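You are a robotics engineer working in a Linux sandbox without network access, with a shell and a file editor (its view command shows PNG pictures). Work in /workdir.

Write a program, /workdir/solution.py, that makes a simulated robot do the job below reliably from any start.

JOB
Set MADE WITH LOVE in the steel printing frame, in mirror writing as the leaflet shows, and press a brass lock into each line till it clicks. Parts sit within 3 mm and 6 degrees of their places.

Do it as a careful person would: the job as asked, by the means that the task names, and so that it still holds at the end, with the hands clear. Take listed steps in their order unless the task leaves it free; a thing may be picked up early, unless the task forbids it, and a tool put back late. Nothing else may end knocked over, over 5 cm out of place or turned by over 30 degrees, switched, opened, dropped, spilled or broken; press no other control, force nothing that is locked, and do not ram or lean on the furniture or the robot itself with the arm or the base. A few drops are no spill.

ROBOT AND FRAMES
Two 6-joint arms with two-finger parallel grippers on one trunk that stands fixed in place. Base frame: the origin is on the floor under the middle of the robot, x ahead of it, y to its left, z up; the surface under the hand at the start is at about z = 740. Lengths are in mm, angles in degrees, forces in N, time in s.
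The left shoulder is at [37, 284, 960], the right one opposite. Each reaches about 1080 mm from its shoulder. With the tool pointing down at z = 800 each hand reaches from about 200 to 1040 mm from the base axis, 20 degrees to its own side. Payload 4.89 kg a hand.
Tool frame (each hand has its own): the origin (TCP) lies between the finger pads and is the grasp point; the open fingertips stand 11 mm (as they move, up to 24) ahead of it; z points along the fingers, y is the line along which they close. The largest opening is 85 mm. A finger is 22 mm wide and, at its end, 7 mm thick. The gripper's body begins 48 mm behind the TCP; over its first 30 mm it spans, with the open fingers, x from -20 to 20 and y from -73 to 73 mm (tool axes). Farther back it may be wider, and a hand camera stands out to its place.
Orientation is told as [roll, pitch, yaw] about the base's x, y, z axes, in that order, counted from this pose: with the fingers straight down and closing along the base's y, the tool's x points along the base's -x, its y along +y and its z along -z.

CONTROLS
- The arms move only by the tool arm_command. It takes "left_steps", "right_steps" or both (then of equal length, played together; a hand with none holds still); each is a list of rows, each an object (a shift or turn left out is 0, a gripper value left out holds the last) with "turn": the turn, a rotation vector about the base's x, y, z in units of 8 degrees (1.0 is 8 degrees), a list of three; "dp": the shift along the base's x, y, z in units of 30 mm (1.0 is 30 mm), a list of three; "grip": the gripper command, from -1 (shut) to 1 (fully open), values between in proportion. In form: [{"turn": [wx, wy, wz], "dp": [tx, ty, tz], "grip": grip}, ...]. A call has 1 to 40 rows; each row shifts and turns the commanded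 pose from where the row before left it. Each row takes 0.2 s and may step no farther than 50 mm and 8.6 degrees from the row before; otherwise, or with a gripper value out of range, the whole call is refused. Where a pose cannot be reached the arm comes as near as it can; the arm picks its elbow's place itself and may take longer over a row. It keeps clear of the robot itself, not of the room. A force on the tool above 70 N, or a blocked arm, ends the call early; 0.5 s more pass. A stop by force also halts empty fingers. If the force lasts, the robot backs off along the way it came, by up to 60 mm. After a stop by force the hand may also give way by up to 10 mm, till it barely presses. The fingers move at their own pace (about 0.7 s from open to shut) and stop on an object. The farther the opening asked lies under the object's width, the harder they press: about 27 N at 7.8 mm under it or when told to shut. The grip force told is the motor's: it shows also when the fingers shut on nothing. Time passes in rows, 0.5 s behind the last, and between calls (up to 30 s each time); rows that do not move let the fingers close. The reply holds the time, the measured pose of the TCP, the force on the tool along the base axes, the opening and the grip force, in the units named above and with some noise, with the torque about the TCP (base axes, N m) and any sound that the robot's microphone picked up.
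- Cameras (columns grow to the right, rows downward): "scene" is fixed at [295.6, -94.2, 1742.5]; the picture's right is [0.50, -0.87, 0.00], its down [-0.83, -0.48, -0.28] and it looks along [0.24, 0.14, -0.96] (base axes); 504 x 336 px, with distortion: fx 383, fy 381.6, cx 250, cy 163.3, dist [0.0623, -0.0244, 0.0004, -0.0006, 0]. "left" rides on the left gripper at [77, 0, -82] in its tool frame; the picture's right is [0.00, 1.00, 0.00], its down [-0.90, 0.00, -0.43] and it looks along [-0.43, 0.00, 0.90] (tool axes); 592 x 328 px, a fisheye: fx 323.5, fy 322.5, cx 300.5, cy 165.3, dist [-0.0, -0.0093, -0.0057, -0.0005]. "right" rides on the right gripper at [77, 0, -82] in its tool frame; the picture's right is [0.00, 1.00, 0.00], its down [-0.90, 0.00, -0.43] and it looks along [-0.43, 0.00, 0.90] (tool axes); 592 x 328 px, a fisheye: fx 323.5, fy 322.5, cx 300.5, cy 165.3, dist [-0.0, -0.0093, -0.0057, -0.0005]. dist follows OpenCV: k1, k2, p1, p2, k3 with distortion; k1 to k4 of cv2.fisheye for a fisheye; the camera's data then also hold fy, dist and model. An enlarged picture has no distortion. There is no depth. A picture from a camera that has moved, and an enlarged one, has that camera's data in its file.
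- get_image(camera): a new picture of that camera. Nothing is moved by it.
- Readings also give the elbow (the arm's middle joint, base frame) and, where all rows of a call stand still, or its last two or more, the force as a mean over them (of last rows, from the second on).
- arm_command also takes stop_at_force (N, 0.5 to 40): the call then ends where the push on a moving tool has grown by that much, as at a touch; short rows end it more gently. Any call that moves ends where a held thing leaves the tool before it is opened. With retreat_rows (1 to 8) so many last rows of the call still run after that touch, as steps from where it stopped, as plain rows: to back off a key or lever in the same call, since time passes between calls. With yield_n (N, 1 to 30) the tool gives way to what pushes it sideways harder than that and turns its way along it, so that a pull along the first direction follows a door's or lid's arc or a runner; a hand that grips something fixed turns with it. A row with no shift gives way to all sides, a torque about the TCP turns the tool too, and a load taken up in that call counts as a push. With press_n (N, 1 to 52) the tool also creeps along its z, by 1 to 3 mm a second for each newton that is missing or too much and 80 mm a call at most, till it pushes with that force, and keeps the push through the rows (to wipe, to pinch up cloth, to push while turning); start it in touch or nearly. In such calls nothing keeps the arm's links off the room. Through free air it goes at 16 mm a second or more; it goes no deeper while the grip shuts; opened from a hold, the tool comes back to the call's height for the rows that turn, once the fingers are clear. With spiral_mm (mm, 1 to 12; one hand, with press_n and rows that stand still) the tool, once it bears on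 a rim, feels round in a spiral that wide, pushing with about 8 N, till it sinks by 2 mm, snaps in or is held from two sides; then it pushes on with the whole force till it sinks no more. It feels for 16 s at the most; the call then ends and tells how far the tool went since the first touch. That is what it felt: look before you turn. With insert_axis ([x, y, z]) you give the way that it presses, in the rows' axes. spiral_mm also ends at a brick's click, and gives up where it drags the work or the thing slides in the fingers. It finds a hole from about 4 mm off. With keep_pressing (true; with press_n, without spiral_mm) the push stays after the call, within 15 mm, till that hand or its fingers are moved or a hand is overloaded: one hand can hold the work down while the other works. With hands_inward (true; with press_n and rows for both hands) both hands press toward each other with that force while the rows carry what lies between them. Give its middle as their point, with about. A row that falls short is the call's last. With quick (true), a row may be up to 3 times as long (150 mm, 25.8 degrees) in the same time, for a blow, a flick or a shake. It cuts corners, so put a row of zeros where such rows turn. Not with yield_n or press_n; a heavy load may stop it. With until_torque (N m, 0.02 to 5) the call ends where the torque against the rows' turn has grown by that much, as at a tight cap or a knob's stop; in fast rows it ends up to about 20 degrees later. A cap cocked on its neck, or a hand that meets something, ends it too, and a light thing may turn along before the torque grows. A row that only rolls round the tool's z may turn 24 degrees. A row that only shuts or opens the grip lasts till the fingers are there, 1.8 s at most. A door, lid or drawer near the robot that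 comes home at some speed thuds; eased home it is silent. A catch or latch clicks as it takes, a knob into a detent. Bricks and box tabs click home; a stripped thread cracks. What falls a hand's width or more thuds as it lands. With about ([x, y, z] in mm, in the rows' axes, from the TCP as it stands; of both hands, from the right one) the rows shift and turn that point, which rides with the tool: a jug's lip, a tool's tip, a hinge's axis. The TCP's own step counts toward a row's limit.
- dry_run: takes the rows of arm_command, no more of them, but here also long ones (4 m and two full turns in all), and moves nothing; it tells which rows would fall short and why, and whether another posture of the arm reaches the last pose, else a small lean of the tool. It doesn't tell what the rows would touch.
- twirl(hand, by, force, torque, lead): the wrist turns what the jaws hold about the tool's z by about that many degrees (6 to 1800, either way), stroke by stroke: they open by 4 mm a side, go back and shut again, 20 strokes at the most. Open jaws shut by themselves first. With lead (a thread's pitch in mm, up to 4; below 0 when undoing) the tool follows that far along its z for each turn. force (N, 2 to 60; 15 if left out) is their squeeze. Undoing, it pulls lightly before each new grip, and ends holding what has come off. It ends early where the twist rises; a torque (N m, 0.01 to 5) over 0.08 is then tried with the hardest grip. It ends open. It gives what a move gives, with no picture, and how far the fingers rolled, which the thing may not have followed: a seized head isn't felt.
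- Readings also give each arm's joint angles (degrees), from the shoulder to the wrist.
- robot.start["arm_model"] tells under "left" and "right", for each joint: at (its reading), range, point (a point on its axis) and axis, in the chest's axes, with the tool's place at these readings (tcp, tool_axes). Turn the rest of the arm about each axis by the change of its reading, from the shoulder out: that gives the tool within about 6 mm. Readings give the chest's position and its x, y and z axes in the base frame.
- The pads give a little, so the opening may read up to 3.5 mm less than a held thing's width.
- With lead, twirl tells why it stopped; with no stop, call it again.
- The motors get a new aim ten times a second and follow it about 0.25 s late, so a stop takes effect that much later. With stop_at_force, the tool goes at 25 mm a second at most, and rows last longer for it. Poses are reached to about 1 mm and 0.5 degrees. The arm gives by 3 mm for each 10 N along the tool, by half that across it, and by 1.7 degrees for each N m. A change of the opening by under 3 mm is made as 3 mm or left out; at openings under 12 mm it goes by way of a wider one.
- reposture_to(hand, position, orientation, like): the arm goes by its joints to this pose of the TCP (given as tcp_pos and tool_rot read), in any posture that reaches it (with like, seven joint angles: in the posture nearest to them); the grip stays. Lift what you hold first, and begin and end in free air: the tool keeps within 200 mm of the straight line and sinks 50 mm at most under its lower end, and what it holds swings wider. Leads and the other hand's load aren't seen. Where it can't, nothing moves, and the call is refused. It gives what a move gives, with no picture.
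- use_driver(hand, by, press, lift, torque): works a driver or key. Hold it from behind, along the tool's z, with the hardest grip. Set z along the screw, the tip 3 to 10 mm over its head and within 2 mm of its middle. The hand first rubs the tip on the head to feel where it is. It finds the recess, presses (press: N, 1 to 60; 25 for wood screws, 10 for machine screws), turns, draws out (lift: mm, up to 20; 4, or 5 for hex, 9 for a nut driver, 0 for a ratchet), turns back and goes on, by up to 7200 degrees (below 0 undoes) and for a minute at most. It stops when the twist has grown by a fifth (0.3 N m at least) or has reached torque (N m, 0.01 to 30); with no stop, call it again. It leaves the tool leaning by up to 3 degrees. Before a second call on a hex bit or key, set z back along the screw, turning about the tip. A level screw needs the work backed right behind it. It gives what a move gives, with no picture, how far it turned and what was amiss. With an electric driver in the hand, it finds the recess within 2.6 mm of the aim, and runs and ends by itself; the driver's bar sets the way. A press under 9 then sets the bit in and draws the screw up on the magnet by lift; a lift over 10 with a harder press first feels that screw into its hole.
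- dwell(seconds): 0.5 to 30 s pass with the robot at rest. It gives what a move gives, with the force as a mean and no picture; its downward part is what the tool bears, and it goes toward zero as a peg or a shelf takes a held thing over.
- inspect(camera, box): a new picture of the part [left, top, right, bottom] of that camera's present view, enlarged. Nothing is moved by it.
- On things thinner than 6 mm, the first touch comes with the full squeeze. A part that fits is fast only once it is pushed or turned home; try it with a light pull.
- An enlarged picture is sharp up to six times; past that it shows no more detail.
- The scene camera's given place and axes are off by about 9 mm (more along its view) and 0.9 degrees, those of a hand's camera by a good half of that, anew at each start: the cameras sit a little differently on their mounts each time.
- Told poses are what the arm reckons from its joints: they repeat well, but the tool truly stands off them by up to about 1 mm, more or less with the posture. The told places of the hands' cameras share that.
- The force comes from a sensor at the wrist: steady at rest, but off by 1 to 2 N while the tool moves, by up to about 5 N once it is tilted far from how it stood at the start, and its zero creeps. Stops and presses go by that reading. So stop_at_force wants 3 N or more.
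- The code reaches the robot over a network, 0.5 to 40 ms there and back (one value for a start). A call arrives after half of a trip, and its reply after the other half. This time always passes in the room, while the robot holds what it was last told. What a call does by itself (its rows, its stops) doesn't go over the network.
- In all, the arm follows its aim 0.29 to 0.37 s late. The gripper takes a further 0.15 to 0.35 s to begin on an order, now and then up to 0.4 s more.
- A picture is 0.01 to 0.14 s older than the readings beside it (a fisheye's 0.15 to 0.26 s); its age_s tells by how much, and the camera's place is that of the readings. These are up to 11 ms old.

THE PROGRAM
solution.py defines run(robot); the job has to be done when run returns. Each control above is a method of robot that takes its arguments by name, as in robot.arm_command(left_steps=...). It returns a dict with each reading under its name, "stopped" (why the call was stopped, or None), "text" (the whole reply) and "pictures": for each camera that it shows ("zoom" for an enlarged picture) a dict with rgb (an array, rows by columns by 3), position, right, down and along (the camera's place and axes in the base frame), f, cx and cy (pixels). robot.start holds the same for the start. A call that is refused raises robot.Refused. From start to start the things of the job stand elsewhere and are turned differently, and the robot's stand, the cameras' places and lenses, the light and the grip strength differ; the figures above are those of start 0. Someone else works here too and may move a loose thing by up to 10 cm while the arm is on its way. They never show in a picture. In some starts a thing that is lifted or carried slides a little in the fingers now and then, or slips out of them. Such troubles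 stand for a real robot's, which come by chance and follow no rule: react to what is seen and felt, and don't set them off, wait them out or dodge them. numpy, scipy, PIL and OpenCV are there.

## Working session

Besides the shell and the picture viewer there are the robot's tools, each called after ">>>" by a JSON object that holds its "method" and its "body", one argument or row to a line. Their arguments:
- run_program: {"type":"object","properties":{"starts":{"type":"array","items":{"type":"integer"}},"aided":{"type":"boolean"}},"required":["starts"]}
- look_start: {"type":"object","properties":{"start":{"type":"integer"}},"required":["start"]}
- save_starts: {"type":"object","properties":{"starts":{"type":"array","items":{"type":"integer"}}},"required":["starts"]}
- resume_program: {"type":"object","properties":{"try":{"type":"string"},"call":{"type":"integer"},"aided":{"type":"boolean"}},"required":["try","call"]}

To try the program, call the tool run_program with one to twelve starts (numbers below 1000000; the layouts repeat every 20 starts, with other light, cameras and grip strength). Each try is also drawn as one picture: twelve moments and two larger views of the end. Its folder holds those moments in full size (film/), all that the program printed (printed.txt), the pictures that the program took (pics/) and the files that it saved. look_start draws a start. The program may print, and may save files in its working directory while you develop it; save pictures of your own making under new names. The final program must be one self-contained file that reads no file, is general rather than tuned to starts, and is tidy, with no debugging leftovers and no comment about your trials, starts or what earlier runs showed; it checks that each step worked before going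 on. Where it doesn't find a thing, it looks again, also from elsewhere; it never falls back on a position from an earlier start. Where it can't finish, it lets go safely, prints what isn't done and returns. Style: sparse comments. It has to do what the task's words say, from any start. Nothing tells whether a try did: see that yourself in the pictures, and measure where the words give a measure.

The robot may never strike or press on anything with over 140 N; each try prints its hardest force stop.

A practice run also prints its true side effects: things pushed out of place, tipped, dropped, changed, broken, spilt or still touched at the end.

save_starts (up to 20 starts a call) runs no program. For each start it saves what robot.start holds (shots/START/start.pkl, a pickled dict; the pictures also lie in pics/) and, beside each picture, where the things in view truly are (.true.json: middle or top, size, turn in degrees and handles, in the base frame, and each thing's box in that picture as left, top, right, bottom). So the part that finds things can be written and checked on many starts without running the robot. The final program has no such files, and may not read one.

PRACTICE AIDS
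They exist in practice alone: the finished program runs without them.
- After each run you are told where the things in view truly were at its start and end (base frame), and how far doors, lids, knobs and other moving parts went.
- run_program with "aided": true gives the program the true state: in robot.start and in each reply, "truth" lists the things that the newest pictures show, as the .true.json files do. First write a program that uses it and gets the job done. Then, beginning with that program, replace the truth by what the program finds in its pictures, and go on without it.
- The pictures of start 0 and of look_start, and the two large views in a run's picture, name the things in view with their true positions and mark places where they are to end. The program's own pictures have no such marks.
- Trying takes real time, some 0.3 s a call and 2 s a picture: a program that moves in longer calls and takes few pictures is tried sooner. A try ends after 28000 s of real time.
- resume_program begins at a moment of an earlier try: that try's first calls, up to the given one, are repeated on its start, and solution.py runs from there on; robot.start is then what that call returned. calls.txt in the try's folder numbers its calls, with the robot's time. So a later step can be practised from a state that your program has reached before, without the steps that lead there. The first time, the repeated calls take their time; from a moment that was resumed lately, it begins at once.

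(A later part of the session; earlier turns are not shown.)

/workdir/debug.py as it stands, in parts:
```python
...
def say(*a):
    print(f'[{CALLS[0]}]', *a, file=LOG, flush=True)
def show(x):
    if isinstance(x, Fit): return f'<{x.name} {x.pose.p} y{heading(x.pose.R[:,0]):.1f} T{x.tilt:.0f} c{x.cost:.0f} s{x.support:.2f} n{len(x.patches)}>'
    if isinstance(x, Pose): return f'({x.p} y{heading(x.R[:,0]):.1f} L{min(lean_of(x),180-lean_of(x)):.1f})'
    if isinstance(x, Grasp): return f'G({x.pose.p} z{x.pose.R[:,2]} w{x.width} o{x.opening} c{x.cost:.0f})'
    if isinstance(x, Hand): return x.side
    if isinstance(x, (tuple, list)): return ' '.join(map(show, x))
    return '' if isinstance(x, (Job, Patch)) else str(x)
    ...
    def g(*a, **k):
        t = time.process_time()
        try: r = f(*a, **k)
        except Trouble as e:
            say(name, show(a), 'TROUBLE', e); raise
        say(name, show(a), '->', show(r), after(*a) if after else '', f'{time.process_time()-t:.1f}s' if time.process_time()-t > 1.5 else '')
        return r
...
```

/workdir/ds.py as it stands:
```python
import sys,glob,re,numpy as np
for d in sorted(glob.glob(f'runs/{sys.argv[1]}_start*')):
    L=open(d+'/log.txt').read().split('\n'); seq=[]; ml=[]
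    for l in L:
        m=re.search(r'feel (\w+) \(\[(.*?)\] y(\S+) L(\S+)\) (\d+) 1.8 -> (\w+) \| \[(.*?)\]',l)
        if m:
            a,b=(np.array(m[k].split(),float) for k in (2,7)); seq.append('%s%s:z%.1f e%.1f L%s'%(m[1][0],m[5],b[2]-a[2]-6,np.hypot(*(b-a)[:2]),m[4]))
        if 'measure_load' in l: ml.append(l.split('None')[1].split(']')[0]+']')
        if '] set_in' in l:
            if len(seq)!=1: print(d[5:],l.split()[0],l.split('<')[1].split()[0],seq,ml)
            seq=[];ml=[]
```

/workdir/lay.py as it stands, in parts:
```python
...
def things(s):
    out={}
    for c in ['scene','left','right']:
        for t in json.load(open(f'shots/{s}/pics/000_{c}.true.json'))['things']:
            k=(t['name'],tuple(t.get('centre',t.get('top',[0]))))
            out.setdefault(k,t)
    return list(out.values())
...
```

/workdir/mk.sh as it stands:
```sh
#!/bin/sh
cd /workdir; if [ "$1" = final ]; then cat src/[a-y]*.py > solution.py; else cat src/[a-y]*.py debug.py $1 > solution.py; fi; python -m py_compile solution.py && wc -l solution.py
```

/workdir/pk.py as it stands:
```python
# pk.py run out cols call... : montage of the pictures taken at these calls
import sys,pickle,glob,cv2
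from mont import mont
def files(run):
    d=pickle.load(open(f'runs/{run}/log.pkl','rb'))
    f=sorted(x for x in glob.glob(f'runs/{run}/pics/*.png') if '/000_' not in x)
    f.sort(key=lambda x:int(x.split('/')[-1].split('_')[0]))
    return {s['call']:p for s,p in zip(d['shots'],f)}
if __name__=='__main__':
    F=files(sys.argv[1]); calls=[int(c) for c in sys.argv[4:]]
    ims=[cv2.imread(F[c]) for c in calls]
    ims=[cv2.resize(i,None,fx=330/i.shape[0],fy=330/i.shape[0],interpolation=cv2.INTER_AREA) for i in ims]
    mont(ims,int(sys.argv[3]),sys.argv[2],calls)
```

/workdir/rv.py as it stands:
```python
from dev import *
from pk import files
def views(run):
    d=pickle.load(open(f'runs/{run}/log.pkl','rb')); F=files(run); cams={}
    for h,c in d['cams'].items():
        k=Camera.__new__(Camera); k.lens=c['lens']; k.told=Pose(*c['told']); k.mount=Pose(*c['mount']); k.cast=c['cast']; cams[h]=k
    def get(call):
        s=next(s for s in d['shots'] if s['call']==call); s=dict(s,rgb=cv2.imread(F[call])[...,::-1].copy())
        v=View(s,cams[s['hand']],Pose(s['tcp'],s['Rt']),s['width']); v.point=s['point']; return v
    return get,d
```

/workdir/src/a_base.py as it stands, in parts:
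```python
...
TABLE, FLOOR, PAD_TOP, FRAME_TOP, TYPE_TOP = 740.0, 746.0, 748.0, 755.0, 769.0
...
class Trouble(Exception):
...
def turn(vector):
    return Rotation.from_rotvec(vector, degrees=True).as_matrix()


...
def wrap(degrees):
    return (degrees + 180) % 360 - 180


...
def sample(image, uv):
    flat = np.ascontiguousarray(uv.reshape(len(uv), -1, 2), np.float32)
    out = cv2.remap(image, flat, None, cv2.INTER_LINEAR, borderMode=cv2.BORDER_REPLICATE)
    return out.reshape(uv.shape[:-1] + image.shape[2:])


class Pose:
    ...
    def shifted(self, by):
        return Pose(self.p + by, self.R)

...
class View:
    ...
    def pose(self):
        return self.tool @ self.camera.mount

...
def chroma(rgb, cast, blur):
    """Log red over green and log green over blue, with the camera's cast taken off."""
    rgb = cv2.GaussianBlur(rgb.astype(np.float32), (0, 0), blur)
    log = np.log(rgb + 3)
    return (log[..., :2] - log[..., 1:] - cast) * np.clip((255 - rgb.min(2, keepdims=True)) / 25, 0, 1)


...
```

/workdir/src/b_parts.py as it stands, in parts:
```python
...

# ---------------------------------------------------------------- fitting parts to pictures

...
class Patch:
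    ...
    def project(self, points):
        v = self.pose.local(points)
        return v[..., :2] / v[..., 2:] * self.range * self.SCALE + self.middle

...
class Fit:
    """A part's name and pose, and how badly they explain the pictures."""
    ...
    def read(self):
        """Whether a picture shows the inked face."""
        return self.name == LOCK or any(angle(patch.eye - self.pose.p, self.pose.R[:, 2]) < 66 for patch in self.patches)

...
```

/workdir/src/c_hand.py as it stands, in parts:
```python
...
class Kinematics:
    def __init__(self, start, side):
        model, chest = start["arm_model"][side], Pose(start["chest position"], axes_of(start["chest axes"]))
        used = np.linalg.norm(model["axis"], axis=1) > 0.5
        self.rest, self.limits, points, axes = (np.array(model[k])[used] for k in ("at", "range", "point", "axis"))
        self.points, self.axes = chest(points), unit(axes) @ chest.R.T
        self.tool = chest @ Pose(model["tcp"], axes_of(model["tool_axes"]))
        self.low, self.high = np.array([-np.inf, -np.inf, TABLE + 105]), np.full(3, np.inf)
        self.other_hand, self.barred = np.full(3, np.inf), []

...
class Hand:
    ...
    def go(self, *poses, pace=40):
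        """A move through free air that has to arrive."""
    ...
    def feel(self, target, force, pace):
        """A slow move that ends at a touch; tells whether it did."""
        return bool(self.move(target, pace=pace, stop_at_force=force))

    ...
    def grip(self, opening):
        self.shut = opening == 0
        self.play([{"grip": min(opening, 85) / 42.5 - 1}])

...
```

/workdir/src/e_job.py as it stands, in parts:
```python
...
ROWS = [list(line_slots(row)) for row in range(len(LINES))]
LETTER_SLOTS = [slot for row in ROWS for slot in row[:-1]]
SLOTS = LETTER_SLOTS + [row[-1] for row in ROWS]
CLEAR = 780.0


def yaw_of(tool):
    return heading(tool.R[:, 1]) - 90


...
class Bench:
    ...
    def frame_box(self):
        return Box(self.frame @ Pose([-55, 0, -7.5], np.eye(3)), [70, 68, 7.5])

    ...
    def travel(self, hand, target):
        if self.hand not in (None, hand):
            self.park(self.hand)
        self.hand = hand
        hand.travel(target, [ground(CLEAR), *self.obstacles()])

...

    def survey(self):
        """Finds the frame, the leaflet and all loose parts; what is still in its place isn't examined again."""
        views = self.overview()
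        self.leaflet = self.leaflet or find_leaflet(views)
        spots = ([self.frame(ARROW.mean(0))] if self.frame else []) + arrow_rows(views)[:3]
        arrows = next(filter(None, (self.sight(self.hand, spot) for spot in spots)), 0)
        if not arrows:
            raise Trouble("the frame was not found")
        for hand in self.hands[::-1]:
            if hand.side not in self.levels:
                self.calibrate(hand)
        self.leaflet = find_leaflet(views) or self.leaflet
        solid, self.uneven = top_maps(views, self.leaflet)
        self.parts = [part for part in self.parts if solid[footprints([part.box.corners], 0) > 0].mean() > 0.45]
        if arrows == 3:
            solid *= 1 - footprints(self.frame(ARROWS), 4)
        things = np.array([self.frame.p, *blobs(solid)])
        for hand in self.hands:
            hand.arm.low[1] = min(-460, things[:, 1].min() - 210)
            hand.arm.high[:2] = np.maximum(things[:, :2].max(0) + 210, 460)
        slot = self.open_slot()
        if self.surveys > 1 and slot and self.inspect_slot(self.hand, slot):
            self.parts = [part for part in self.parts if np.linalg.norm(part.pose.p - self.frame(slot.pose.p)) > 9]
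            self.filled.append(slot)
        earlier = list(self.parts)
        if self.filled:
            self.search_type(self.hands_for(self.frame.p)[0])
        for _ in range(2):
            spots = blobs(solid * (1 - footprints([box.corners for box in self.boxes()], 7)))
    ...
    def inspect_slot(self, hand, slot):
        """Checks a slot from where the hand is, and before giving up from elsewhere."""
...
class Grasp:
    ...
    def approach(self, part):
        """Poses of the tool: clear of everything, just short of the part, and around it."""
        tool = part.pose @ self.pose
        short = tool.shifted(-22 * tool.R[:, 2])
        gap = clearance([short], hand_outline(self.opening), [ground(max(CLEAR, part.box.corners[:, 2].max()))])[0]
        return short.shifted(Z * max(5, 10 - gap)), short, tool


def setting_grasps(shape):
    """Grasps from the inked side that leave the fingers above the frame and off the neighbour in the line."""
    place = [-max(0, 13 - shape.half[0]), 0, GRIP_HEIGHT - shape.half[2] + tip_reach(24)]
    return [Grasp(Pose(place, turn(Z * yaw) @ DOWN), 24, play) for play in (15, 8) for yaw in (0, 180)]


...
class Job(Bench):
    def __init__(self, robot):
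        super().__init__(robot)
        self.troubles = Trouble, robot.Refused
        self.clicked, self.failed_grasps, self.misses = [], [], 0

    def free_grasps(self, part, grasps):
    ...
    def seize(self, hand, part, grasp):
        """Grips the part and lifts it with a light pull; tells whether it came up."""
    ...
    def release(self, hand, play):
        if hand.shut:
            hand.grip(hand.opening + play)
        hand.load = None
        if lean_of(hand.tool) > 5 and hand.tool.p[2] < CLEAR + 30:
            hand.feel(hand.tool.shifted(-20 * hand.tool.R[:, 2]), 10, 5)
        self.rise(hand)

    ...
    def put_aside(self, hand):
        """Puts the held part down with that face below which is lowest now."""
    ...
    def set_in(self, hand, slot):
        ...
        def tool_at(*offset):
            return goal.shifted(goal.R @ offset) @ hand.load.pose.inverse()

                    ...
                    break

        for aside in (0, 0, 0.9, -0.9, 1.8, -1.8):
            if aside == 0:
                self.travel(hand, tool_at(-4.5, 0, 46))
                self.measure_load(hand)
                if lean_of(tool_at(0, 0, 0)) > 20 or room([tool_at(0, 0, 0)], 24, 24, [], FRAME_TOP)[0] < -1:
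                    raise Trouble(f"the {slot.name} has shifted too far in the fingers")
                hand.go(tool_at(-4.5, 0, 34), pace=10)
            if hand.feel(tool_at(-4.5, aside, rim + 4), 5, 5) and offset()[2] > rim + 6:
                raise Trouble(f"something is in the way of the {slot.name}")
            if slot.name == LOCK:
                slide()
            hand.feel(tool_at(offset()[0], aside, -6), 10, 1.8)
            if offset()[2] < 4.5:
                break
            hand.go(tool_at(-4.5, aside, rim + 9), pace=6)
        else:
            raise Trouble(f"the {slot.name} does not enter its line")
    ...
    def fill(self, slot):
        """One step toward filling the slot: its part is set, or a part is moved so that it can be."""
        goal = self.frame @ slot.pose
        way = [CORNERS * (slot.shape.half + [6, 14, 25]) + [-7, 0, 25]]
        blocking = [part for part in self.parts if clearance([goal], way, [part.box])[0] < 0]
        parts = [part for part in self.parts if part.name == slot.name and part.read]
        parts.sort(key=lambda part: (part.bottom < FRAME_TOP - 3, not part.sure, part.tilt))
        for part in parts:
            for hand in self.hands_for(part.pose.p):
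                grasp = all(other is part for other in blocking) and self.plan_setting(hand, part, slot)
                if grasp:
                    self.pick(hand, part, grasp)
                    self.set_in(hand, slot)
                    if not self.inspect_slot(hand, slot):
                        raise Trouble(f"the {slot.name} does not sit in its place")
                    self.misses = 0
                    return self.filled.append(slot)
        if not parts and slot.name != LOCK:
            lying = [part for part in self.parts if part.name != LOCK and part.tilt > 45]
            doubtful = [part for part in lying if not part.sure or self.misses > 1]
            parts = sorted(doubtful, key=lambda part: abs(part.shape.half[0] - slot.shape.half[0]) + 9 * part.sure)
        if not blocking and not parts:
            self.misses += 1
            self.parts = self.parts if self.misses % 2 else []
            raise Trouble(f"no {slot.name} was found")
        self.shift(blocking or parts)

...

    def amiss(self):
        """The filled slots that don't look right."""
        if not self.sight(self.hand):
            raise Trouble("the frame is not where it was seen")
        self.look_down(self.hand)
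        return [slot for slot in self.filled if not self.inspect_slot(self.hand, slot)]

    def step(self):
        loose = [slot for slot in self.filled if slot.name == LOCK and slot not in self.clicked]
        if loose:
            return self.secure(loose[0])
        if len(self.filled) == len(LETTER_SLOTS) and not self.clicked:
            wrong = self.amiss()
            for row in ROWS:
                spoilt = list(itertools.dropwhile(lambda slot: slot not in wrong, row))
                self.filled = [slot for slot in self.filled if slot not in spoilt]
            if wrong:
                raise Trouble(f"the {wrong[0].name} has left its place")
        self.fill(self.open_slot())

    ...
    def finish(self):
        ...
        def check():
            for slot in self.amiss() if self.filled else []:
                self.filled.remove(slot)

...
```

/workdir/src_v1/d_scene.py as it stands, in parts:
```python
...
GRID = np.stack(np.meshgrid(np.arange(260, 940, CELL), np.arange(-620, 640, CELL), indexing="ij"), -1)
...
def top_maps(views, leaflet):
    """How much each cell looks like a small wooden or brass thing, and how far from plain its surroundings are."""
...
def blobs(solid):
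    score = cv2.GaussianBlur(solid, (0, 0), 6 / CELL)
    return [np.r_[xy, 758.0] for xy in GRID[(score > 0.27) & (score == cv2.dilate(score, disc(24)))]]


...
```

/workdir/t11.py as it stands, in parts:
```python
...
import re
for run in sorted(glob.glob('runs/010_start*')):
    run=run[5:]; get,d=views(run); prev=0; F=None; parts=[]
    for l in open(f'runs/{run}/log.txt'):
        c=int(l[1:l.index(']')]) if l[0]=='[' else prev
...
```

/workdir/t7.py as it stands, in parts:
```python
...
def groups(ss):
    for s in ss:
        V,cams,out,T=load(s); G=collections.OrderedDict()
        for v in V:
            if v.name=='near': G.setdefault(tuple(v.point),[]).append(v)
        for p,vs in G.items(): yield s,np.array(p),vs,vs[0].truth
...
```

View /workdir/view/walls.png

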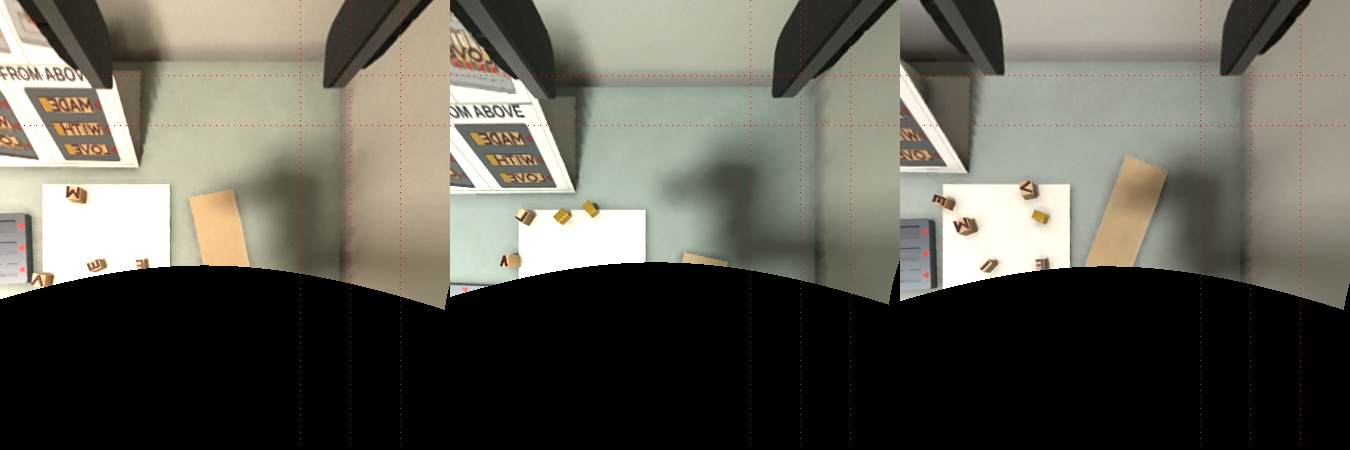

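```bash
cd /workdir && cat > t15.py <<'E'
from rv import *
import re,os,json
for run in sorted(glob.glob('runs/010_start*')+glob.glob('runs/013_start*')+['runs/011_start82'],key=lambda r:int(r.split('start')[1])%20):
    get,d=views(run[5:]); log=open(run+'/log.txt').read(); n=int(run.split('start')[1])
    m=re.search(r'calibrate .*?\(\[\s*(\S+)\s+(\S+)\s+\S+\s*\] y(\S+)',log); l=re.search(r'survey .*array\(\[\s*([^,]+),',log)
    if not (m and l): continue
    fx,fy,a=map(float,m.groups()); c=np.array([fx,fy])-55*np.array([np.cos(np.radians(a)),np.sin(np.radians(a))])
    P=np.array([[float(x) for x in g] for g in re.findall(r'examine .*-> <\w+ \[\s*(\S+)\s+(\S+)\s',log.split('survey')[0])])
    v=get([s for s in d['shots'] if s.get('hand')=='right' and s['point'] is None][2]['call'])
    def edge(P,t):
        col=np.median(sample(chroma(v.rgb,0,1),v.project(P))[...,0],0); g=col[12:]-col[:-12]; return t[6:-6][g.argmax()]
    ys=c[1]-np.arange(600,800,1.); wy=edge(np.stack(np.broadcast_arrays(np.arange(760,900,4.)[:,None],ys[None],740.),-1),ys)
    xs=np.arange(900,1150,1.); wx=edge(np.stack(np.broadcast_arrays(xs[None],np.arange(-430,-380,2.)[:,None],740.),-1),xs)
    print(n%20,'frame %.0f %.0f'%tuple(c),'| wall y %.0f rel %.0f'%(wy,wy-c[1]),'parts rel %.0f %.0f'%(P[:,1].min()-c[1],P[:,1].max()-c[1]),'| wall x %.0f'%wx,'-leaflet %.0f'%(wx-float(l.group(1))),'-parts %.0f'%(wx-P[:,0].max()),'-frame %.0f'%(wx-c[0]))
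E
python t15.py
```

```text
0 frame 541 57 | wall y -628 rel -685 parts rel -318 381 | wall x 978 -leaflet 737 -parts 231 -frame 437
1 frame 610 -69 | wall y -778 rel -709 parts rel -366 359 | wall x 1030 -leaflet 780 -parts 228 -frame 420
2 frame 690 140 | wall y -580 rel -720 parts rel -328 309 | wall x 1029 -leaflet 792 -parts 264 -frame 339
3 frame 560 82 | wall y -626 rel -708 parts rel -370 353 | wall x 1027 -leaflet 795 -parts 243 -frame 467
4 frame 597 64 | wall y -629 rel -693 parts rel -313 327 | wall x 976 -leaflet 735 -parts 282 -frame 379
5 frame 613 22 | wall y -677 rel -699 parts rel -330 365 | wall x 980 -leaflet 734 -parts 263 -frame 367
6 frame 594 -9 | wall y -729 rel -720 parts rel -342 311 | wall x 980 -leaflet 737 -parts 274 -frame 386
7 frame 510 66 | wall y -629 rel -695 parts rel -337 321 | wall x 977 -leaflet 739 -parts 227 -frame 467
8 frame 606 126 | wall y -580 rel -706 parts rel -349 363 | wall x 979 -leaflet 734 -parts 243 -frame 373
9 frame 530 115 | wall y -580 rel -695 parts rel -326 337 | wall x 979 -leaflet 726 -parts 247 -frame 449
10 frame 630 125 | wall y -581 rel -706 parts rel -320 314 | wall x 1029 -leaflet 788 -parts 238 -frame 399
11 frame 532 125 | wall y -579 rel -704 parts rel -356 365 | wall x 980 -leaflet 739 -parts 258 -frame 448
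12 frame 651 107 | wall y -578 rel -685 parts rel -327 380 | wall x 1028 -leaflet 790 -parts 275 -frame 377
13 frame 672 127 | wall y -581 rel -708 parts rel -360 361 | wall x 1029 -leaflet 795 -parts 236 -frame 357
14 frame 636 79 | wall y -630 rel -709 parts rel -316 321 | wall x 978 -leaflet 739 -parts 235 -frame 342
15 frame 575 31 | wall y -681 rel -712 parts rel -370 348 | wall x 982 -leaflet 737 -parts 232 -frame 407
16 frame 643 111 | wall y -579 rel -690 parts rel -327 360 | wall x 1030 -leaflet 792 -parts 264 -frame 387
17 frame 511 60 | wall y -628 rel -688 parts rel -336 377 | wall x 977 -leaflet 733 -parts 250 -frame 466
18 frame 640 99 | wall y -579 rel -678 parts rel -287 368 | wall x 1027 -leaflet 778 -parts 265 -frame 387
19 frame 616 -20 | wall y -731 rel -711 parts rel -317 352 | wall x 979 -leaflet 736 -parts 239 -frame 363
```

```bash
cd /workdir && sed -i "s/survey \.\*array/survey .*?array/" t15.py && python t15.py | grep -oE "leaflet [0-9]+" | cut -d' ' -f2 | tr '\n' ' '; grep -h "\] survey" runs/013_start9[34]/log.txt | cut -c1-130
```

```text
113 128 121 130 116 124 124 115 119 118 124 123 123 132 114 119 125 116 126 119 [91] survey  -> None lHAWETNODllLVFMEI (array([897.5, 117.5, 835.4]), array([234.3, 162.4,  30. ])) 9.1s
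[154] survey  -> None lHWETNODllLVFEIA (array([893.8, 109.9, 828.5]), array([241.5, 155. ,  30. ])) 2.1s
[321] survey  -> None lNOllLVFEH (array([890.1, 110.4, 822.1]), array([237.8, 147.2,  30. ])) 5.2s
[384] survey  -> None lNOllLVFEH (array([896.5, 115.9, 834.2]), array([232.6, 160.4,  30. ])) 2.7s
[431] survey  -> None lNOllLVFEH (array([894.2, 114.4, 829.8]), array([219.2, 156.2,  30. ])) 2.7s
[95] survey  -> None WOENTHlDAMlILFlVE (array([864. ,  82.3, 861.7]), array([238.9, 192.5,  30. ])) 10.5s
[233] survey  -> None WOENTHllILFlVE (array([860.6,  86.8, 854.8]), array([235.1, 184.8,  30. ])) 2.8s
[300] survey  -> None ONTHllILFlVEW (array([856. ,  72.9, 847.5]), array([254.1, 176.2,  30. ])) 3.0s
[614] survey  -> None NFll (array([864.4,  79.1, 861.9]), array([234.7, 193.1,  30. ])) 2.9s
```

```bash
cd /workdir && python - <<'E'
p='src/e_job.py'; s=open(p).read()
def rep(a,b):
    global s
    assert s.count(a)==1,(s.count(a),a); s=s.replace(a,b)
rep("""        things = np.array([self.frame.p, *blobs(solid)])
        for hand in self.hands:
            hand.arm.low[1] = min(-460, things[:, 1].min() - 210)
            hand.arm.high[:2] = np.maximum(things[:, :2].max(0) + 210, 460)
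""","")
rep("""            raise Trouble("the frame was not found")
""","""            raise Trouble("the frame was not found")
        within_reach = self.fence_in()
""")
rep("""        solid, self.uneven = top_maps(views, self.leaflet)
""","""        solid, self.uneven = top_maps(views, self.leaflet)
        solid *= within_reach
""")
rep("""    def survey(self):
""","""    def fence_in(self):
        \"\"\"Keeps the arms off the walls, which may stand beyond the work; gives the cells that they can still serve.\"\"\"
        x, y, _ = self.frame_box().pose.p
        back = self.leaflet.pose.p[0] + 35 if self.leaflet else x + 250
        for hand in self.hands:
            hand.arm.low[1], hand.arm.high[:2] = y - SPAN, (back, y + SPAN)
        return (GRID[..., 0] < back + 30) & (np.abs(GRID[..., 1] - y) < SPAN - 95)

    def survey(self):
""")
rep("CLEAR = 780.0\n","CLEAR, SPAN = 780.0, 590.0\n")
open(p,'w').write(s)
p='src/c_hand.py'; s=open(p).read()
rep("np.array([-np.inf, -np.inf, TABLE + 105]), np.full(3, np.inf)","np.array([-np.inf, -460, TABLE + 105]), np.array([860, 460, np.inf])")
open(p,'w').write(s)
E
python ds.py 013 | cut -c1-230; for s in 95 99; do grep -E "press_n|snap" runs/013_start$s/log.txt | cut -c1-120; done; grep -h "inspect_slot.*True" -B1 runs/013_start*/log.txt | grep -oE " s0\.[0-9]+" | sort | head -12 | tr '\n' ' '; echo; grep -h "inspect_slot.*False" -B4 runs/013_start*/log.txt runs/011_start*/log.txt | grep -oE " s0\.[0-9]+" | sort | tail -12 | tr '\n' ' '
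```

```text
013_start87 [465] lock ['r10:z6.1 e0.8 L0.0', 'r10:z1.8 e0.3 L0.0'] [' [-4.9 -0.  25.6]', ' [-4.8  0.1 25.4]']
013_start91 [314] V [] []
013_start93 [120] A [] []
013_start93 [279] H [] []
013_start93 [550] E ['r10:z10.2 e0.7 L0.0', 'r10:z1.7 e0.6 L0.0'] [' [ 3.9  0.1 24.7]', ' [ 3.9  0.1 24.5]']
013_start94 [195] E [] []
013_start94 [264] W [] []
013_start94 [366] I ['r10:z8.9 e0.3 L0.0', 'r10:z8.6 e0.1 L0.0', 'r10:z8.5 e0.6 L0.0', 'r10:z-0.3 e0.5 L0.0'] [' [-5.8 -0.6 26.9]', ' [-6.4 -0.1 27.1]']
013_start94 [529] E ['r10:z9.2 e0.2 L0.0', 'r10:z8.7 e0.3 L0.0', 'r10:z8.9 e0.0 L0.0', 'r10:z-0.1 e0.2 L0.0'] [' [-4.1 -0.5 24.9]', ' [-4.6 -0.5 25.2]']
013_start96 [234] T ['l10:z10.8 e0.6 L0.0', 'l10:z1.9 e0.1 L0.0'] [' [-2.7 -0.3 24.7]', ' [-2.7 -0.3 24.4]']
013_start98 [283] L ['r10:z8.9 e0.5 L0.0', 'r10:z9.3 e0.1 L0.0', 'r10:z9.7 e0.5 L0.0', 'r10:z0.4 e0.4 L0.0'] [' [ 5.   0.2 24.9]', ' [ 5.1  0.1 24.4]']
[448] play {'press_n': 22} | [539.   82.1 779.3] F[-6.5, 5.5, 19.0] w24.1 g25.0 snap  
[470] play {'press_n': 22} | [532.   41.4 779.2] F[-6.4, -0.6, 19.8] w24.1 g24.9   
[478] play {'press_n': 30} | [528.7  42.  788.9] F[-7.8, -5.9, 30.5] w0.0 g15.8 snap  
[497] play {'press_n': 22} | [519.7   1.1 779. ] F[-9.4, -3.9, 21.8] w24.1 g24.6 snap  
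[412] play {'press_n': 22} | [608.3  42.3 781.5] F[-12.5, 3.2, 20.8] w23.9 g41.5 snap  
[434] play {'press_n': 22} | [582.4   8.9 779.7] F[-7.5, 6.7, 21.8] w23.9 g41.6   
[442] play {'press_n': 30} | [580.5  11.5 788.4] F[-7.8, 5.1, 31.0] w0.0 g31.7 snap  
[462] play {'press_n': 22} | [552.4 -20.6 782.5] F[-10.7, 2.4, 20.7] w23.9 g41.8 snap  
 s0.00  s0.00  s0.00  s0.00  s0.00  s0.00  s0.00  s0.00  s0.00  s0.00  s0.00  s0.00 
 s0.46  s0.46  s0.47  s0.47  s0.47  s0.48  s0.48  s0.48  s0.50  s0.54  s0.59  s0.63 
```

```bash
cd /workdir && python - <<'E'
p='src/e_job.py'; s=open(p).read()
def rep(a,b):
    global s
    assert s.count(a)==1,(s.count(a),a); s=s.replace(a,b)
rep("""        self.troubles = Trouble, robot.Refused
        self.clicked, self.failed_grasps, self.misses = [], [], 0
""","""        self.troubles = Trouble, robot.Refused, np.linalg.LinAlgError, cv2.error
        self.clicked, self.failed_grasps, self.misses, self.hindered = [], [], 0, False
""")
rep("""                hand.go(tool_at(-4.5, 0, 34), pace=10)
""","""                hand.go(tool_at(-4.5, 0, 34), pace=10)
                self.hindered = True
""")
rep("""                    self.misses = 0
""","""                    self.misses, self.hindered = 0, False
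""")
rep("""        if len(self.filled) == len(LETTER_SLOTS) and not self.clicked:
            wrong = self.amiss()
            for row in ROWS:
""","""        if self.hindered or (len(self.filled) == len(LETTER_SLOTS) and not self.clicked):
            self.hindered = False
            wrong = self.amiss([slot for row in ROWS for slot in row if row[-1] not in self.clicked])
            for row in ROWS:
""")
rep("""    def amiss(self):
        \"\"\"The filled slots that don't look right.\"\"\"
""","""    def amiss(self, slots):
        \"\"\"Those of the slots that were filled but don't look right.\"\"\"
""")
rep("return [slot for slot in self.filled if not self.inspect_slot(self.hand, slot)]","return [slot for slot in slots if slot in self.filled and not self.inspect_slot(self.hand, slot)]")
rep("for slot in self.amiss() if self.filled else []:","for slot in self.amiss(SLOTS) if self.filled else []:")
open(p,'w').write(s)
E
cat > inj3.py <<'E'

_fill = Job.fill; _set_in3 = Job.set_in; TODO = {}
def fill(self, slot):
    if not TODO:
        TODO['rng'] = rng = np.random.default_rng(int(self.hands[0].robot.start['pictures']['scene']['rgb'].sum()))
        TODO.update(push=SLOTS[rng.choice([1, 2, 3])], frame=SLOTS[rng.choice([4, 5, 6])], out=SLOTS[9])
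    rng, hand = TODO['rng'], self.hand
    for key in ('push', 'out'):
        if TODO[key] is slot:
            TODO[key] = None
            old = self.filled[-1] if key == 'push' else SLOTS[rng.choice([2, 4, 6])]
            part = Fit(old.name, self.frame @ old.pose)
            grasp = min(setting_grasps(part.shape)[2:], key=lambda g: abs(wrap(yaw_of(part.pose @ g.pose))))
            hand.grip(grasp.opening); self.travel(hand, grasp.approach(part)[0])
            if key == 'push':
                tool = part.pose @ grasp.pose; hand.feel(tool, 6, 4); hand.grip(0)
                hand.feel(hand.tool.shifted(Z * 1 - part.pose.R[:, 0] * rng.uniform(5, 14)), 8, 2); self.release(hand, 8)
            else:
                self.seize(hand, part, grasp); self.put_aside(hand); self.parts.pop()
            say('INJECT', key, old.name)
    return _fill(self, slot)
def set_in(self, hand, slot):
    if TODO['frame'] is slot:
        TODO['frame'] = None; rng = TODO['rng']
        self.frame = Pose(self.frame.p + turn(Z * rng.uniform(0, 360)) @ X * rng.uniform(40, 100), turn(Z * rng.uniform(-15, 15)) @ self.frame.R); say('INJECT frame', show(self.frame))
    return _set_in3(self, hand, slot)
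Job.fill = fill; Job.set_in = set_in
E
./mk.sh inj3.py
```

```text
1671 solution.py
```

>>> {"method": "run_program", "body": {
  "starts": [101,103,108,110],
  "aided": true
}}

```text
start 101: the program ran to its end; ended at 1356 s after 883 calls; force stops 0; side effects: none; picture: runs/014_start101/film.png
truly, at the start (base frame, mm): steel printing frame middle [610.0, -69.0, 747.0], turned 111.0 degrees; letter m block middle [599.0, -343.0, 760.0], turned -34.0 degrees; letter a block middle [597.0, 170.0, 760.0], turned 70.0 degrees; letter d block middle [549.0, 247.0, 760.0], turned -151.0 degrees; letter e block middle [685.0, 57.0, 760.0], turned 118.0 degrees; letter w block middle [682.0, 173.0, 760.0], turned 154.0 degrees; letter i block middle [503.0, -222.0, 760.0], turned -107.0 degrees; letter t block middle [686.0, 284.0, 760.0], turned -91.0 degrees; letter h block middle [769.0, 168.0, 760.0], turned 105.0 degrees; letter l block middle [556.0, -211.0, 760.0], turned 154.0 degrees; letter o block middle [608.0, 290.0, 760.0], turned 6.0 degrees; letter v block middle [545.0, -435.0, 760.0], turned 79.0 degrees; letter e block middle [609.0, -213.0, 760.0], turned -46.0 degrees; brass lock middle [730.0, 240.0, 757.0], turned -114.0 degrees; brass lock middle [802.0, -249.0, 752.0], turned 95.0 degrees; brass lock middle [635.0, -276.0, 757.0], turned 172.0 degrees
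truly, at the end (base frame, mm): steel printing frame middle [610.0, -68.0, 747.0], turned 111.0 degrees; letter m block middle [557.0, -46.0, 758.0], turned 111.0 degrees; letter a block middle [566.0, -69.0, 758.0], turned 111.0 degrees; letter d block middle [573.0, -89.0, 758.0], turned 111.0 degrees; letter e block middle [659.0, -76.0, 758.0], turned 111.0 degrees; letter w block middle [597.0, -33.0, 758.0], turned 111.0 degrees; letter i block middle [605.0, -53.0, 758.0], turned 111.0 degrees; letter t block middle [610.0, -68.0, 758.0], turned 111.0 degrees; letter h block middle [619.0, -89.0, 758.0], turned 111.0 degrees; letter l block middle [634.0, -12.0, 758.0], turned 111.0 degrees; letter o block middle [642.0, -32.0, 758.0], turned -69.0 degrees; letter v block middle [651.0, -56.0, 758.0], turned 111.0 degrees; letter e block middle [580.0, -106.0, 758.0], turned 111.0 degrees; brass lock middle [626.0, -108.0, 756.0], turned 111.0 degrees; brass lock middle [665.0, -93.0, 756.0], turned 111.0 degrees; brass lock middle [587.0, -123.0, 756.0], turned 111.0 degrees
Looking again: something is in the way of the E.
Looking again: the D has left its place.
Looking again: the W has left its place.
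Looking again: the fingers met something on their way to the I.
MADE WITH LOVE is set and locked.

start 103: the program ran to its end; ended at 1376 s after 962 calls; force stops 0; side effects: none; picture: runs/014_start103/film.png
truly, at the start (base frame, mm): steel printing frame middle [561.0, 81.0, 747.0], turned -109.0 degrees; letter m block middle [680.0, -190.0, 760.0], turned -42.0 degrees; letter a block middle [520.0, 434.0, 760.0], turned -139.0 degrees; letter d block middle [768.0, 287.0, 760.0], turned 168.0 degrees; letter e block middle [667.0, 289.0, 760.0], turned 11.0 degrees; letter w block middle [785.0, 399.0, 758.0], turned -48.0 degrees; letter i block middle [736.0, -206.0, 760.0], turned -177.0 degrees; letter t block middle [722.0, 274.0, 760.0], turned 80.0 degrees; letter h block middle [611.0, 223.0, 760.0], turned -163.0 degrees; letter l block middle [598.0, -19.0, 748.0], turned -151.0 degrees; letter o block middle [725.0, 173.0, 755.0], turned -32.0 degrees; letter v block middle [566.0, -212.0, 760.0], turned -59.0 degrees; letter e block middle [534.0, -17.0, 752.0], turned 3.0 degrees; brass lock middle [584.0, 303.0, 757.0], turned -159.0 degrees; brass lock middle [639.0, -289.0, 757.0], turned 20.0 degrees; brass lock middle [655.0, -233.0, 757.0], turned -165.0 degrees
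truly, at the end (base frame, mm): steel printing frame middle [560.0, 80.0, 747.0], turned -110.0 degrees; letter m block middle [587.0, 29.0, 758.0], turned -110.0 degrees; letter a block middle [595.0, 52.0, 758.0], turned -110.0 degrees; letter d block middle [602.0, 72.0, 758.0], turned -110.0 degrees; letter e block middle [608.0, 89.0, 758.0], turned -110.0 degrees; letter w block middle [548.0, 45.0, 758.0], turned -110.0 degrees; letter i block middle [555.0, 65.0, 758.0], turned 70.0 degrees; letter t block middle [560.0, 80.0, 758.0], turned -110.0 degrees; letter h block middle [568.0, 101.0, 758.0], turned 70.0 degrees; letter l block middle [506.0, 53.0, 758.0], turned -110.0 degrees; letter o block middle [514.0, 73.0, 758.0], turned 70.0 degrees; letter v block middle [522.0, 97.0, 758.0], turned -110.0 degrees; letter e block middle [529.0, 117.0, 758.0], turned -110.0 degrees; brass lock middle [535.0, 135.0, 756.0], turned -110.0 degrees; brass lock middle [575.0, 121.0, 756.0], turned 70.0 degrees; brass lock middle [615.0, 107.0, 756.0], turned -110.0 degrees
Looking again: something is in the way of the A.
Looking again: the M has left its place.
Looking again: the W has left its place.
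Looking again: something is in the way of the W.
Looking again: the fingers met something on their way to the I.
Looking again: no I was found.
MADE WITH LOVE is set and locked.

start 108: the program ran to its end; ended at 1093 s after 744 calls; force stops 0; side effects: none; picture: runs/014_start108/film.png
truly, at the start (base frame, mm): steel printing frame middle [607.0, 126.0, 747.0], turned -87.0 degrees; letter m block middle [482.0, 5.0, 760.0], turned -174.0 degrees; letter a block middle [508.0, 220.0, 752.0], turned -82.0 degrees; letter d block middle [483.0, 489.0, 760.0], turned -112.0 degrees; letter e block middle [564.0, 227.0, 756.0], turned 148.0 degrees; letter w block middle [483.0, 368.0, 760.0], turned -27.0 degrees; letter i block middle [592.0, -222.0, 760.0], turned 55.0 degrees; letter t block middle [669.0, 390.0, 760.0], turned -58.0 degrees; letter h block middle [736.0, 414.0, 758.0], turned 53.0 degrees; letter l block middle [679.0, 25.0, 755.0], turned 26.0 degrees; letter o block middle [598.0, 393.0, 760.0], turned 178.0 degrees; letter v block middle [678.0, -161.0, 760.0], turned 166.0 degrees; letter e block middle [581.0, -104.0, 760.0], turned -118.0 degrees; brass lock middle [533.0, 356.0, 757.0], turned -14.0 degrees; brass lock middle [522.0, -85.0, 757.0], turned 77.0 degrees; brass lock middle [689.0, -83.0, 757.0], turned -70.0 degrees
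truly, at the end (base frame, mm): steel printing frame middle [607.0, 125.0, 747.0], turned -87.0 degrees; letter m block middle [651.0, 88.0, 758.0], turned -87.0 degrees; letter a block middle [649.0, 112.0, 758.0], turned -87.0 degrees; letter d block middle [648.0, 133.0, 758.0], turned -87.0 degrees; letter e block middle [563.0, 148.0, 758.0], turned -87.0 degrees; letter w block middle [609.0, 88.0, 758.0], turned -87.0 degrees; letter i block middle [607.0, 109.0, 758.0], turned -87.0 degrees; letter t block middle [606.0, 125.0, 758.0], turned -87.0 degrees; letter h block middle [605.0, 147.0, 758.0], turned -87.0 degrees; letter l block middle [567.0, 79.0, 758.0], turned -87.0 degrees; letter o block middle [566.0, 101.0, 758.0], turned 93.0 degrees; letter v block middle [565.0, 126.0, 758.0], turned -87.0 degrees; letter e block middle [647.0, 152.0, 758.0], turned -87.0 degrees; brass lock middle [604.0, 168.0, 756.0], turned -88.0 degrees; brass lock middle [646.0, 170.0, 756.0], turned -87.0 degrees; brass lock middle [562.0, 166.0, 756.0], turned -87.0 degrees
Looking again: something is in the way of the E.
Looking again: the D has left its place.
Looking again: the D has left its place.
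MADE WITH LOVE is set and locked.

start 110: the program ran to its end; ended at 1716 s after 1136 calls; force stops 0; side effects: none; picture: runs/014_start110/film.png
truly, at the start (base frame, mm): steel printing frame middle [630.0, 125.0, 747.0], turned -90.0 degrees; letter m block middle [786.0, -100.0, 758.0], turned -31.0 degrees; letter a block middle [556.0, 381.0, 760.0], turned -41.0 degrees; letter d block middle [650.0, 383.0, 760.0], turned -65.0 degrees; letter e block middle [552.0, 216.0, 749.0], turned -98.0 degrees; letter w block middle [792.0, 365.0, 756.0], turned -10.0 degrees; letter i block middle [673.0, -26.0, 760.0], turned -60.0 degrees; letter t block middle [661.0, 255.0, 760.0], turned -91.0 degrees; letter h block middle [557.0, 440.0, 760.0], turned 6.0 degrees; letter l block middle [668.0, -121.0, 760.0], turned 161.0 degrees; letter o block middle [600.0, 223.0, 755.0], turned -152.0 degrees; letter v block middle [715.0, -195.0, 760.0], turned -122.0 degrees; letter e block middle [775.0, 7.0, 760.0], turned -171.0 degrees; brass lock middle [482.0, 391.0, 748.0], turned 111.0 degrees; brass lock middle [710.0, -131.0, 757.0], turned -90.0 degrees; brass lock middle [509.0, -153.0, 757.0], turned 32.0 degrees
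truly, at the end (base frame, mm): steel printing frame middle [630.0, 124.0, 747.0], turned -90.0 degrees; letter m block middle [672.0, 85.0, 758.0], turned -90.0 degrees; letter a block middle [672.0, 110.0, 758.0], turned -90.0 degrees; letter d block middle [672.0, 131.0, 758.0], turned -90.0 degrees; letter e block middle [588.0, 150.0, 758.0], turned -90.0 degrees; letter w block middle [630.0, 87.0, 758.0], turned -90.0 degrees; letter i block middle [630.0, 108.0, 758.0], turned 90.0 degrees; letter t block middle [630.0, 125.0, 758.0], turned -90.0 degrees; letter h block middle [630.0, 147.0, 758.0], turned -90.0 degrees; letter l block middle [588.0, 81.0, 758.0], turned -90.0 degrees; letter o block middle [588.0, 103.0, 758.0], turned -90.0 degrees; letter v block middle [588.0, 128.0, 758.0], turned -90.0 degrees; letter e block middle [672.0, 149.0, 758.0], turned -90.0 degrees; brass lock middle [588.0, 168.0, 756.0], turned 90.0 degrees; brass lock middle [630.0, 168.0, 756.0], turned 90.0 degrees; brass lock middle [672.0, 168.0, 756.0], turned 90.0 degrees
Looking again: something is in the way of the D.
Looking again: the A has left its place.
Looking again: the W has left its place.
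Looking again: something is in the way of the W.
Looking again: something is in the way of the W.
Looking again: something is in the way of the W.
MADE WITH LOVE is set and locked.
```

```bash
cd /workdir; sed -n '/INJECT out/,$p' runs/014_start110/log.txt | grep -E "INJECT|examine|survey|step .*TROUBLE|\] pick|set_in" | cut -c1-170 | head -34; echo; sed -n '/INJECT out/,$p' runs/014_start103/log.txt | grep -E "INJECT|examine|survey|step .*TROUBLE|\] pick" | cut -c1-170 | head -24
```

```text
[471] INJECT out W
[480] pick  left <O [599.1 223.9 754. ] y28.2 T25 c96 s0.77 n3> G([ 0.   4.3 24.3] z[ 0.  -0.2 -1. ] w26.0 o41.0 c45) -> None  
[488] examine  [587.7 273.7 759. ] [0. 0. 1.] -> <O [586.3 273.6 758.9] y100.0 T0 c107 s0.91 n1>  
[496] pick  left <O [586.6 273.6 758.2] y99.6 T0 c107 s0.86 n2> G([ 0.   0.  25.3] z[ 0.  0. -1.] w24 o39 c20) -> None  
[506] set_in  left <O [-33.  -41.8   1. ] y0.0 T0 cinf s0.00 n0> -> None  
[516] pick  right <V [ 714.1 -195.8  757.8] y-122.8 T0 c121 s0.84 n2> G([-1.   0.  25.3] z[ 0.  0. -1.] w24 o39 c20) -> None  
[526] set_in  right <V [-58.  -41.8   1. ] y0.0 T0 cinf s0.00 n0> -> None  
[536] pick  left <L [551.5 217.8 749.7] y-169.9 T90 c142 s0.67 n6> G([19.   0.  15.9] z[-0.8  0.  -0.6] w24.0 o39.0 c72) -> None  
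[544] examine  [552.5 273.8 758.3] [-0. -0.  1.] -> <E [551.7 273.9 758.7] y-0.7 T0 c75 s0.96 n1>  
[552] pick  left <E [551.5 273.9 759.4] y-0.5 T0 c102 s0.91 n2> G([-4.   0.  25.3] z[ 0.  0. -1.] w24 o39 c20) -> None  
[562] set_in  left <E [-79.  -41.8   1. ] y0.0 T0 cinf s0.00 n0> -> None  
[584] step  TROUBLE the W has left its place
[616] examine  [514.  66. 758.] -> <W [513.1  65.7 749.8] y180.0 T0 c155 s0.88 n1>  
[621] examine  [632. 140. 758.] -> <H [631.4 147.5 755.9] y-89.2 T0 c214 s0.72 n2>  
[628] examine  [632. 116. 758.] -> None  
[628] survey  -> None NllFlWH (array([904.6, 134.1, 838.1]), array([240.1, 165.5,  30. ])) 4.3s
[636] pick  right <W [513.1  65.6 749.3] y-180.0 T0 c156 s0.85 n2> G([ 0.   0.  25.3] z[ 0.  0. -1.] w24 o39 c20) -> None  
[642] set_in  right <W [-18.   0.   1.] y0.0 T0 cinf s0.00 n0> TROUBLE something is in the way of the W
[642] step  TROUBLE something is in the way of the W
[650] examine  [629.9 -29.9 757.1] [ 0. -0.  1.] -> <W [629.8 -30.2 757.9] y179.5 T0 c158 s0.85 n1>  
[685] examine  [632. 116. 758.] -> None  
[685] survey  -> None NllFlHW (array([900.6, 127.4, 831.9]), array([246.8, 159.2,  30. ])) 2.8s
[704] pick  right <W [630.5 -30.1 755.1] y179.9 T0 c166 s0.70 n2> G([ 0.   0.  25.3] z[ 0.  0. -1.] w24 o39 c20) -> None  
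[714] set_in  right <W [-18.   0.   1.] y0.0 T0 cinf s0.00 n0> TROUBLE something is in the way of the W
[714] step  TROUBLE something is in the way of the W
[722] examine  [510.   91.6 748.8] [-0.  0.  1.] -> <W [509.8  91.6 749.8] y179.9 T0 c164 s0.87 n1>  
[759] examine  [632. 116. 758.] -> None  
[759] survey  -> None NllFlHW (array([899.6, 132.8, 827.6]), array([236.7, 155.8,  30. ])) 3.4s
[778] pick  right <W [509.8  91.6 749.6] y179.9 T0 c159 s0.85 n2> G([ 0.   0.  25.3] z[ 0.  0. -1.] w24 o39 c20) -> None  
[786] set_in  right <W [-18.   0.   1.] y0.0 T0 cinf s0.00 n0> TROUBLE something is in the way of the W
[786] step  TROUBLE something is in the way of the W
[794] examine  [630.5 -30.  757.3] [ 0. -0.  1.] -> <W [630.3 -30.2 757.4] y179.4 T0 c164 s0.86 n1>  
[835] examine  [630. 116. 758.] -> <I [629.8 110.2 755.8] y-90.4 T0 c241 s0.62 n5>  3.1s
[840] examine  [630. 126. 758.] -> <T [630.1 127.  757.1] y-89.7 T0 c98 s0.71 n2>  

[453] INJECT out W
[462] pick  left <O [725.9 173.7 755.1] y148.8 T25 c135 s0.77 n3> G([ 0.   0.  25.3] z[ 0.  0. -1.] w24 o39 c34) -> None  
[482] pick  right <V [ 566.4 -211.4  759.8] y-58.9 T0 c103 s0.86 n2> G([-1.   0.  25.3] z[ 0.  0. -1.] w24 o39 c20) -> None  
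[501] pick  right <E [534.7 -18.5 752.1] y2.1 T90 c67 s0.83 n3> G([  0.  -22.8  15.9] z[ 0.   0.8 -0.6] w18.0 o33.0 c63) -> None  
[509] examine  [534.3 -76.4 758.9] [-0. -0.  1.] -> <E [534.2 -76.5 760.7] y79.3 T0 c118 s0.89 n1>  
[517] pick  right <E [534.9 -76.2 759.3] y79.3 T0 c102 s0.90 n2> G([-4.   0.  25.3] z[ 0.  0. -1.] w24 o39 c20) -> None  
[549] step  TROUBLE the W has left its place
[584] examine  [558.  66. 758.] -> None  
[586] examine  [468. -12. 758.] -> <W [465.7 -10.4 751.3] y180.0 T0 c155 s0.88 n1>  
[591] examine  [568.  96. 758.] -> <H [569.5 101.9 757. ] y-108.4 T0 c239 s0.71 n2>  
[591] survey  -> None NlFllWH (array([891.3,  62.6, 833.8]), array([236.5, 160.7,  30. ])) 3.8s
[600] pick  right <W [465.6 -10.4 751.8] y180.0 T0 c166 s0.85 n2> G([ 0.   0.  25.3] z[ 0.  0. -1.] w24 o39 c20) -> None  
[608] step  TROUBLE something is in the way of the W
[616] examine  [660.1  11.5 750.8] [-0.  0.  1.] -> <W [660.3  11.6 750.9] y-179.7 T0 c148 s0.88 n1>  
[651] examine  [558.  66. 758.] -> <I [556.4  66.7 756.6] y-109.7 T0 c132 s0.78 n2>  
[651] survey  -> None NlFllHWI (array([884.2,  68.2, 822.2]), array([231.7, 147.1,  30. ])) 2.6s
[667] pick  right <I [556.5  66.8 756.6] y-109.6 T0 c138 s0.73 n3> G([ 0.   0.  24.8] z[ 0. -0. -1.] w12.0 o20.0 c71) TROUBLE the fingers met something on their way to th
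[667] step  TROUBLE the fingers met something on their way to the I
[703] examine  [558.  68. 758.] -> <I [556.3  66.5 756.7] y-109.8 T0 c125 s0.77 n2>  
[703] survey  -> None NlFllHWI (array([884.5,  58.6, 824. ]), array([223.1, 147.8,  30. ])) 2.6s
[711] pick  right <I [556.3  66.5 756.7] y-109.7 T0 c172 s0.76 n3> G([ 2.2  0.  24.7] z[-0.1  0.  -1. ] w24.0 o30.0 c113) -> None  
[722] examine  [444.9  99.6 750.5] [-0.  0.  1.] -> <T [427.5  99.  750.4] y0.5 T0 c118 s0.84 n2>  
[731] pick  right <W [660.3  11.7 751. ] y-179.7 T0 c151 s0.87 n2> G([ 0.   0.  25.3] z[ 0.  0. -1.] w24 o39 c20) -> None  
[744] step  TROUBLE no I was found
```

```bash
cd /workdir && python - <<'E'
p='src/e_job.py'; s=open(p).read()
def rep(a,b):
    global s
    assert s.count(a)==1,(s.count(a),a); s=s.replace(a,b)
rep("""                spoilt = list(itertools.dropwhile(lambda slot: slot not in wrong, row))
                self.filled = [slot for slot in self.filled if slot not in spoilt]
""","""                for slot in itertools.dropwhile(lambda slot: slot not in wrong, row):
                    if slot in self.filled:
                        self.filled.remove(slot)
                        self.parts += [] if slot in wrong else [Fit(slot.name, self.frame @ slot.pose)]
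""")
open(p,'w').write(s)
E
./mk.sh final; awk 'length>120 {print FILENAME":"FNR": "$0}' src/*.py; python - <<'E'
import ast,re
s=open('/workdir/solution.py').read(); t=ast.parse(s)
names=set()
for n in ast.walk(t):
    if isinstance(n,(ast.FunctionDef,ast.ClassDef)): names.add(n.name)
    if isinstance(n,ast.Name) and isinstance(n.ctx,ast.Store): names.add(n.id)
    if isinstance(n,ast.Attribute) and isinstance(n.ctx,ast.Store): names.add(n.attr)
    if isinstance(n,ast.alias): names.add(n.asname or n.name)
    if isinstance(n,ast.arg): names.add(n.arg)
print([n for n in names if len(re.findall(r'\b'+n+r'\b',s))<2])
E
```

```text
1573 solution.py
src/b_parts.py:176:         odd = cv2.morphologyEx(((seen != expected) & (self.solid > 0.6)).astype(np.uint8), cv2.MORPH_OPEN, np.ones((7, 7)))
src/b_parts.py:177:         return cv2.morphologyEx(odd, cv2.MORPH_CLOSE, cv2.getStructuringElement(cv2.MORPH_ELLIPSE, (33, 33))) * (expected > 0)
src/b_parts.py:266:         return points[seen], across[seen], (offsets[best] + fine * step)[seen], np.maximum(strength[rows, best], 0)[seen]
src/b_parts.py:316:         return self.name == LOCK or any(angle(patch.eye - self.pose.p, self.pose.R[:, 2]) < 66 for patch in self.patches)
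src/b_parts.py:325:         self.pose = Pose(self.pose.p, max((self.pose.R @ R for R in self.shape.alike), key=lambda R: R[:, 2] @ direction))
src/c_hand.py:14:     rest = [((-38, 38), (-40, 40), (-200, -78)), ((-55, 95), (-20, 20), (-124, -78)), ((-58, 58), (-58, 58), (-290, -195))]
src/c_hand.py:77:         return all(self.solve(target)[1] and not any(target.near(pose, 30, 20) for pose in self.barred) for target in targets)
src/d_scene.py:69:             rows += [middle for one, other in itertools.combinations(near, 2) if np.linalg.norm(one + other - 2 * middle) < 5]
src/e_job.py:85:         """Looks at the arrows from right above, turned about as given, and notes the frame's pose; tells how many show."""
src/e_job.py:149:                 spots.sort(key=lambda p: np.linalg.norm(p - self.hand.tool.p) + 1000 * (self.hands_for(p)[0] is not self.hand))
src/e_job.py:288:         gaps[chosen] = np.min([room([tool.shifted(-back * tool.R[:, 2]) for tool in tools], opening, width, obstacles, level)
src/e_job.py:316:                 grasp.cost += 70 * (np.linalg.norm(apart.p) < 12 and angle(apart.R[:, 2], Z) < 22 and abs(apart.R[1, 1]) > 0.9)
src/e_job.py:350:             ways = [[Pose(spot, turn(Z * yaw)) @ standing(shape, up) @ use for use in uses] for yaw in range(0, 360, 20)]
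src/e_job.py:455:         """Moves the first of these parts that can be grasped, or else a neighbour, to a free spot and toward upright."""
src/e_job.py:474:             fits.append(Fit(load.name, seed).refine([patch], (3, 2, 1.4, 1, 1), held_to(seed, [0.1, 0.5, 0.25, 9, 0.1, 9])))
['run', '__call__', '__matmul__']
```

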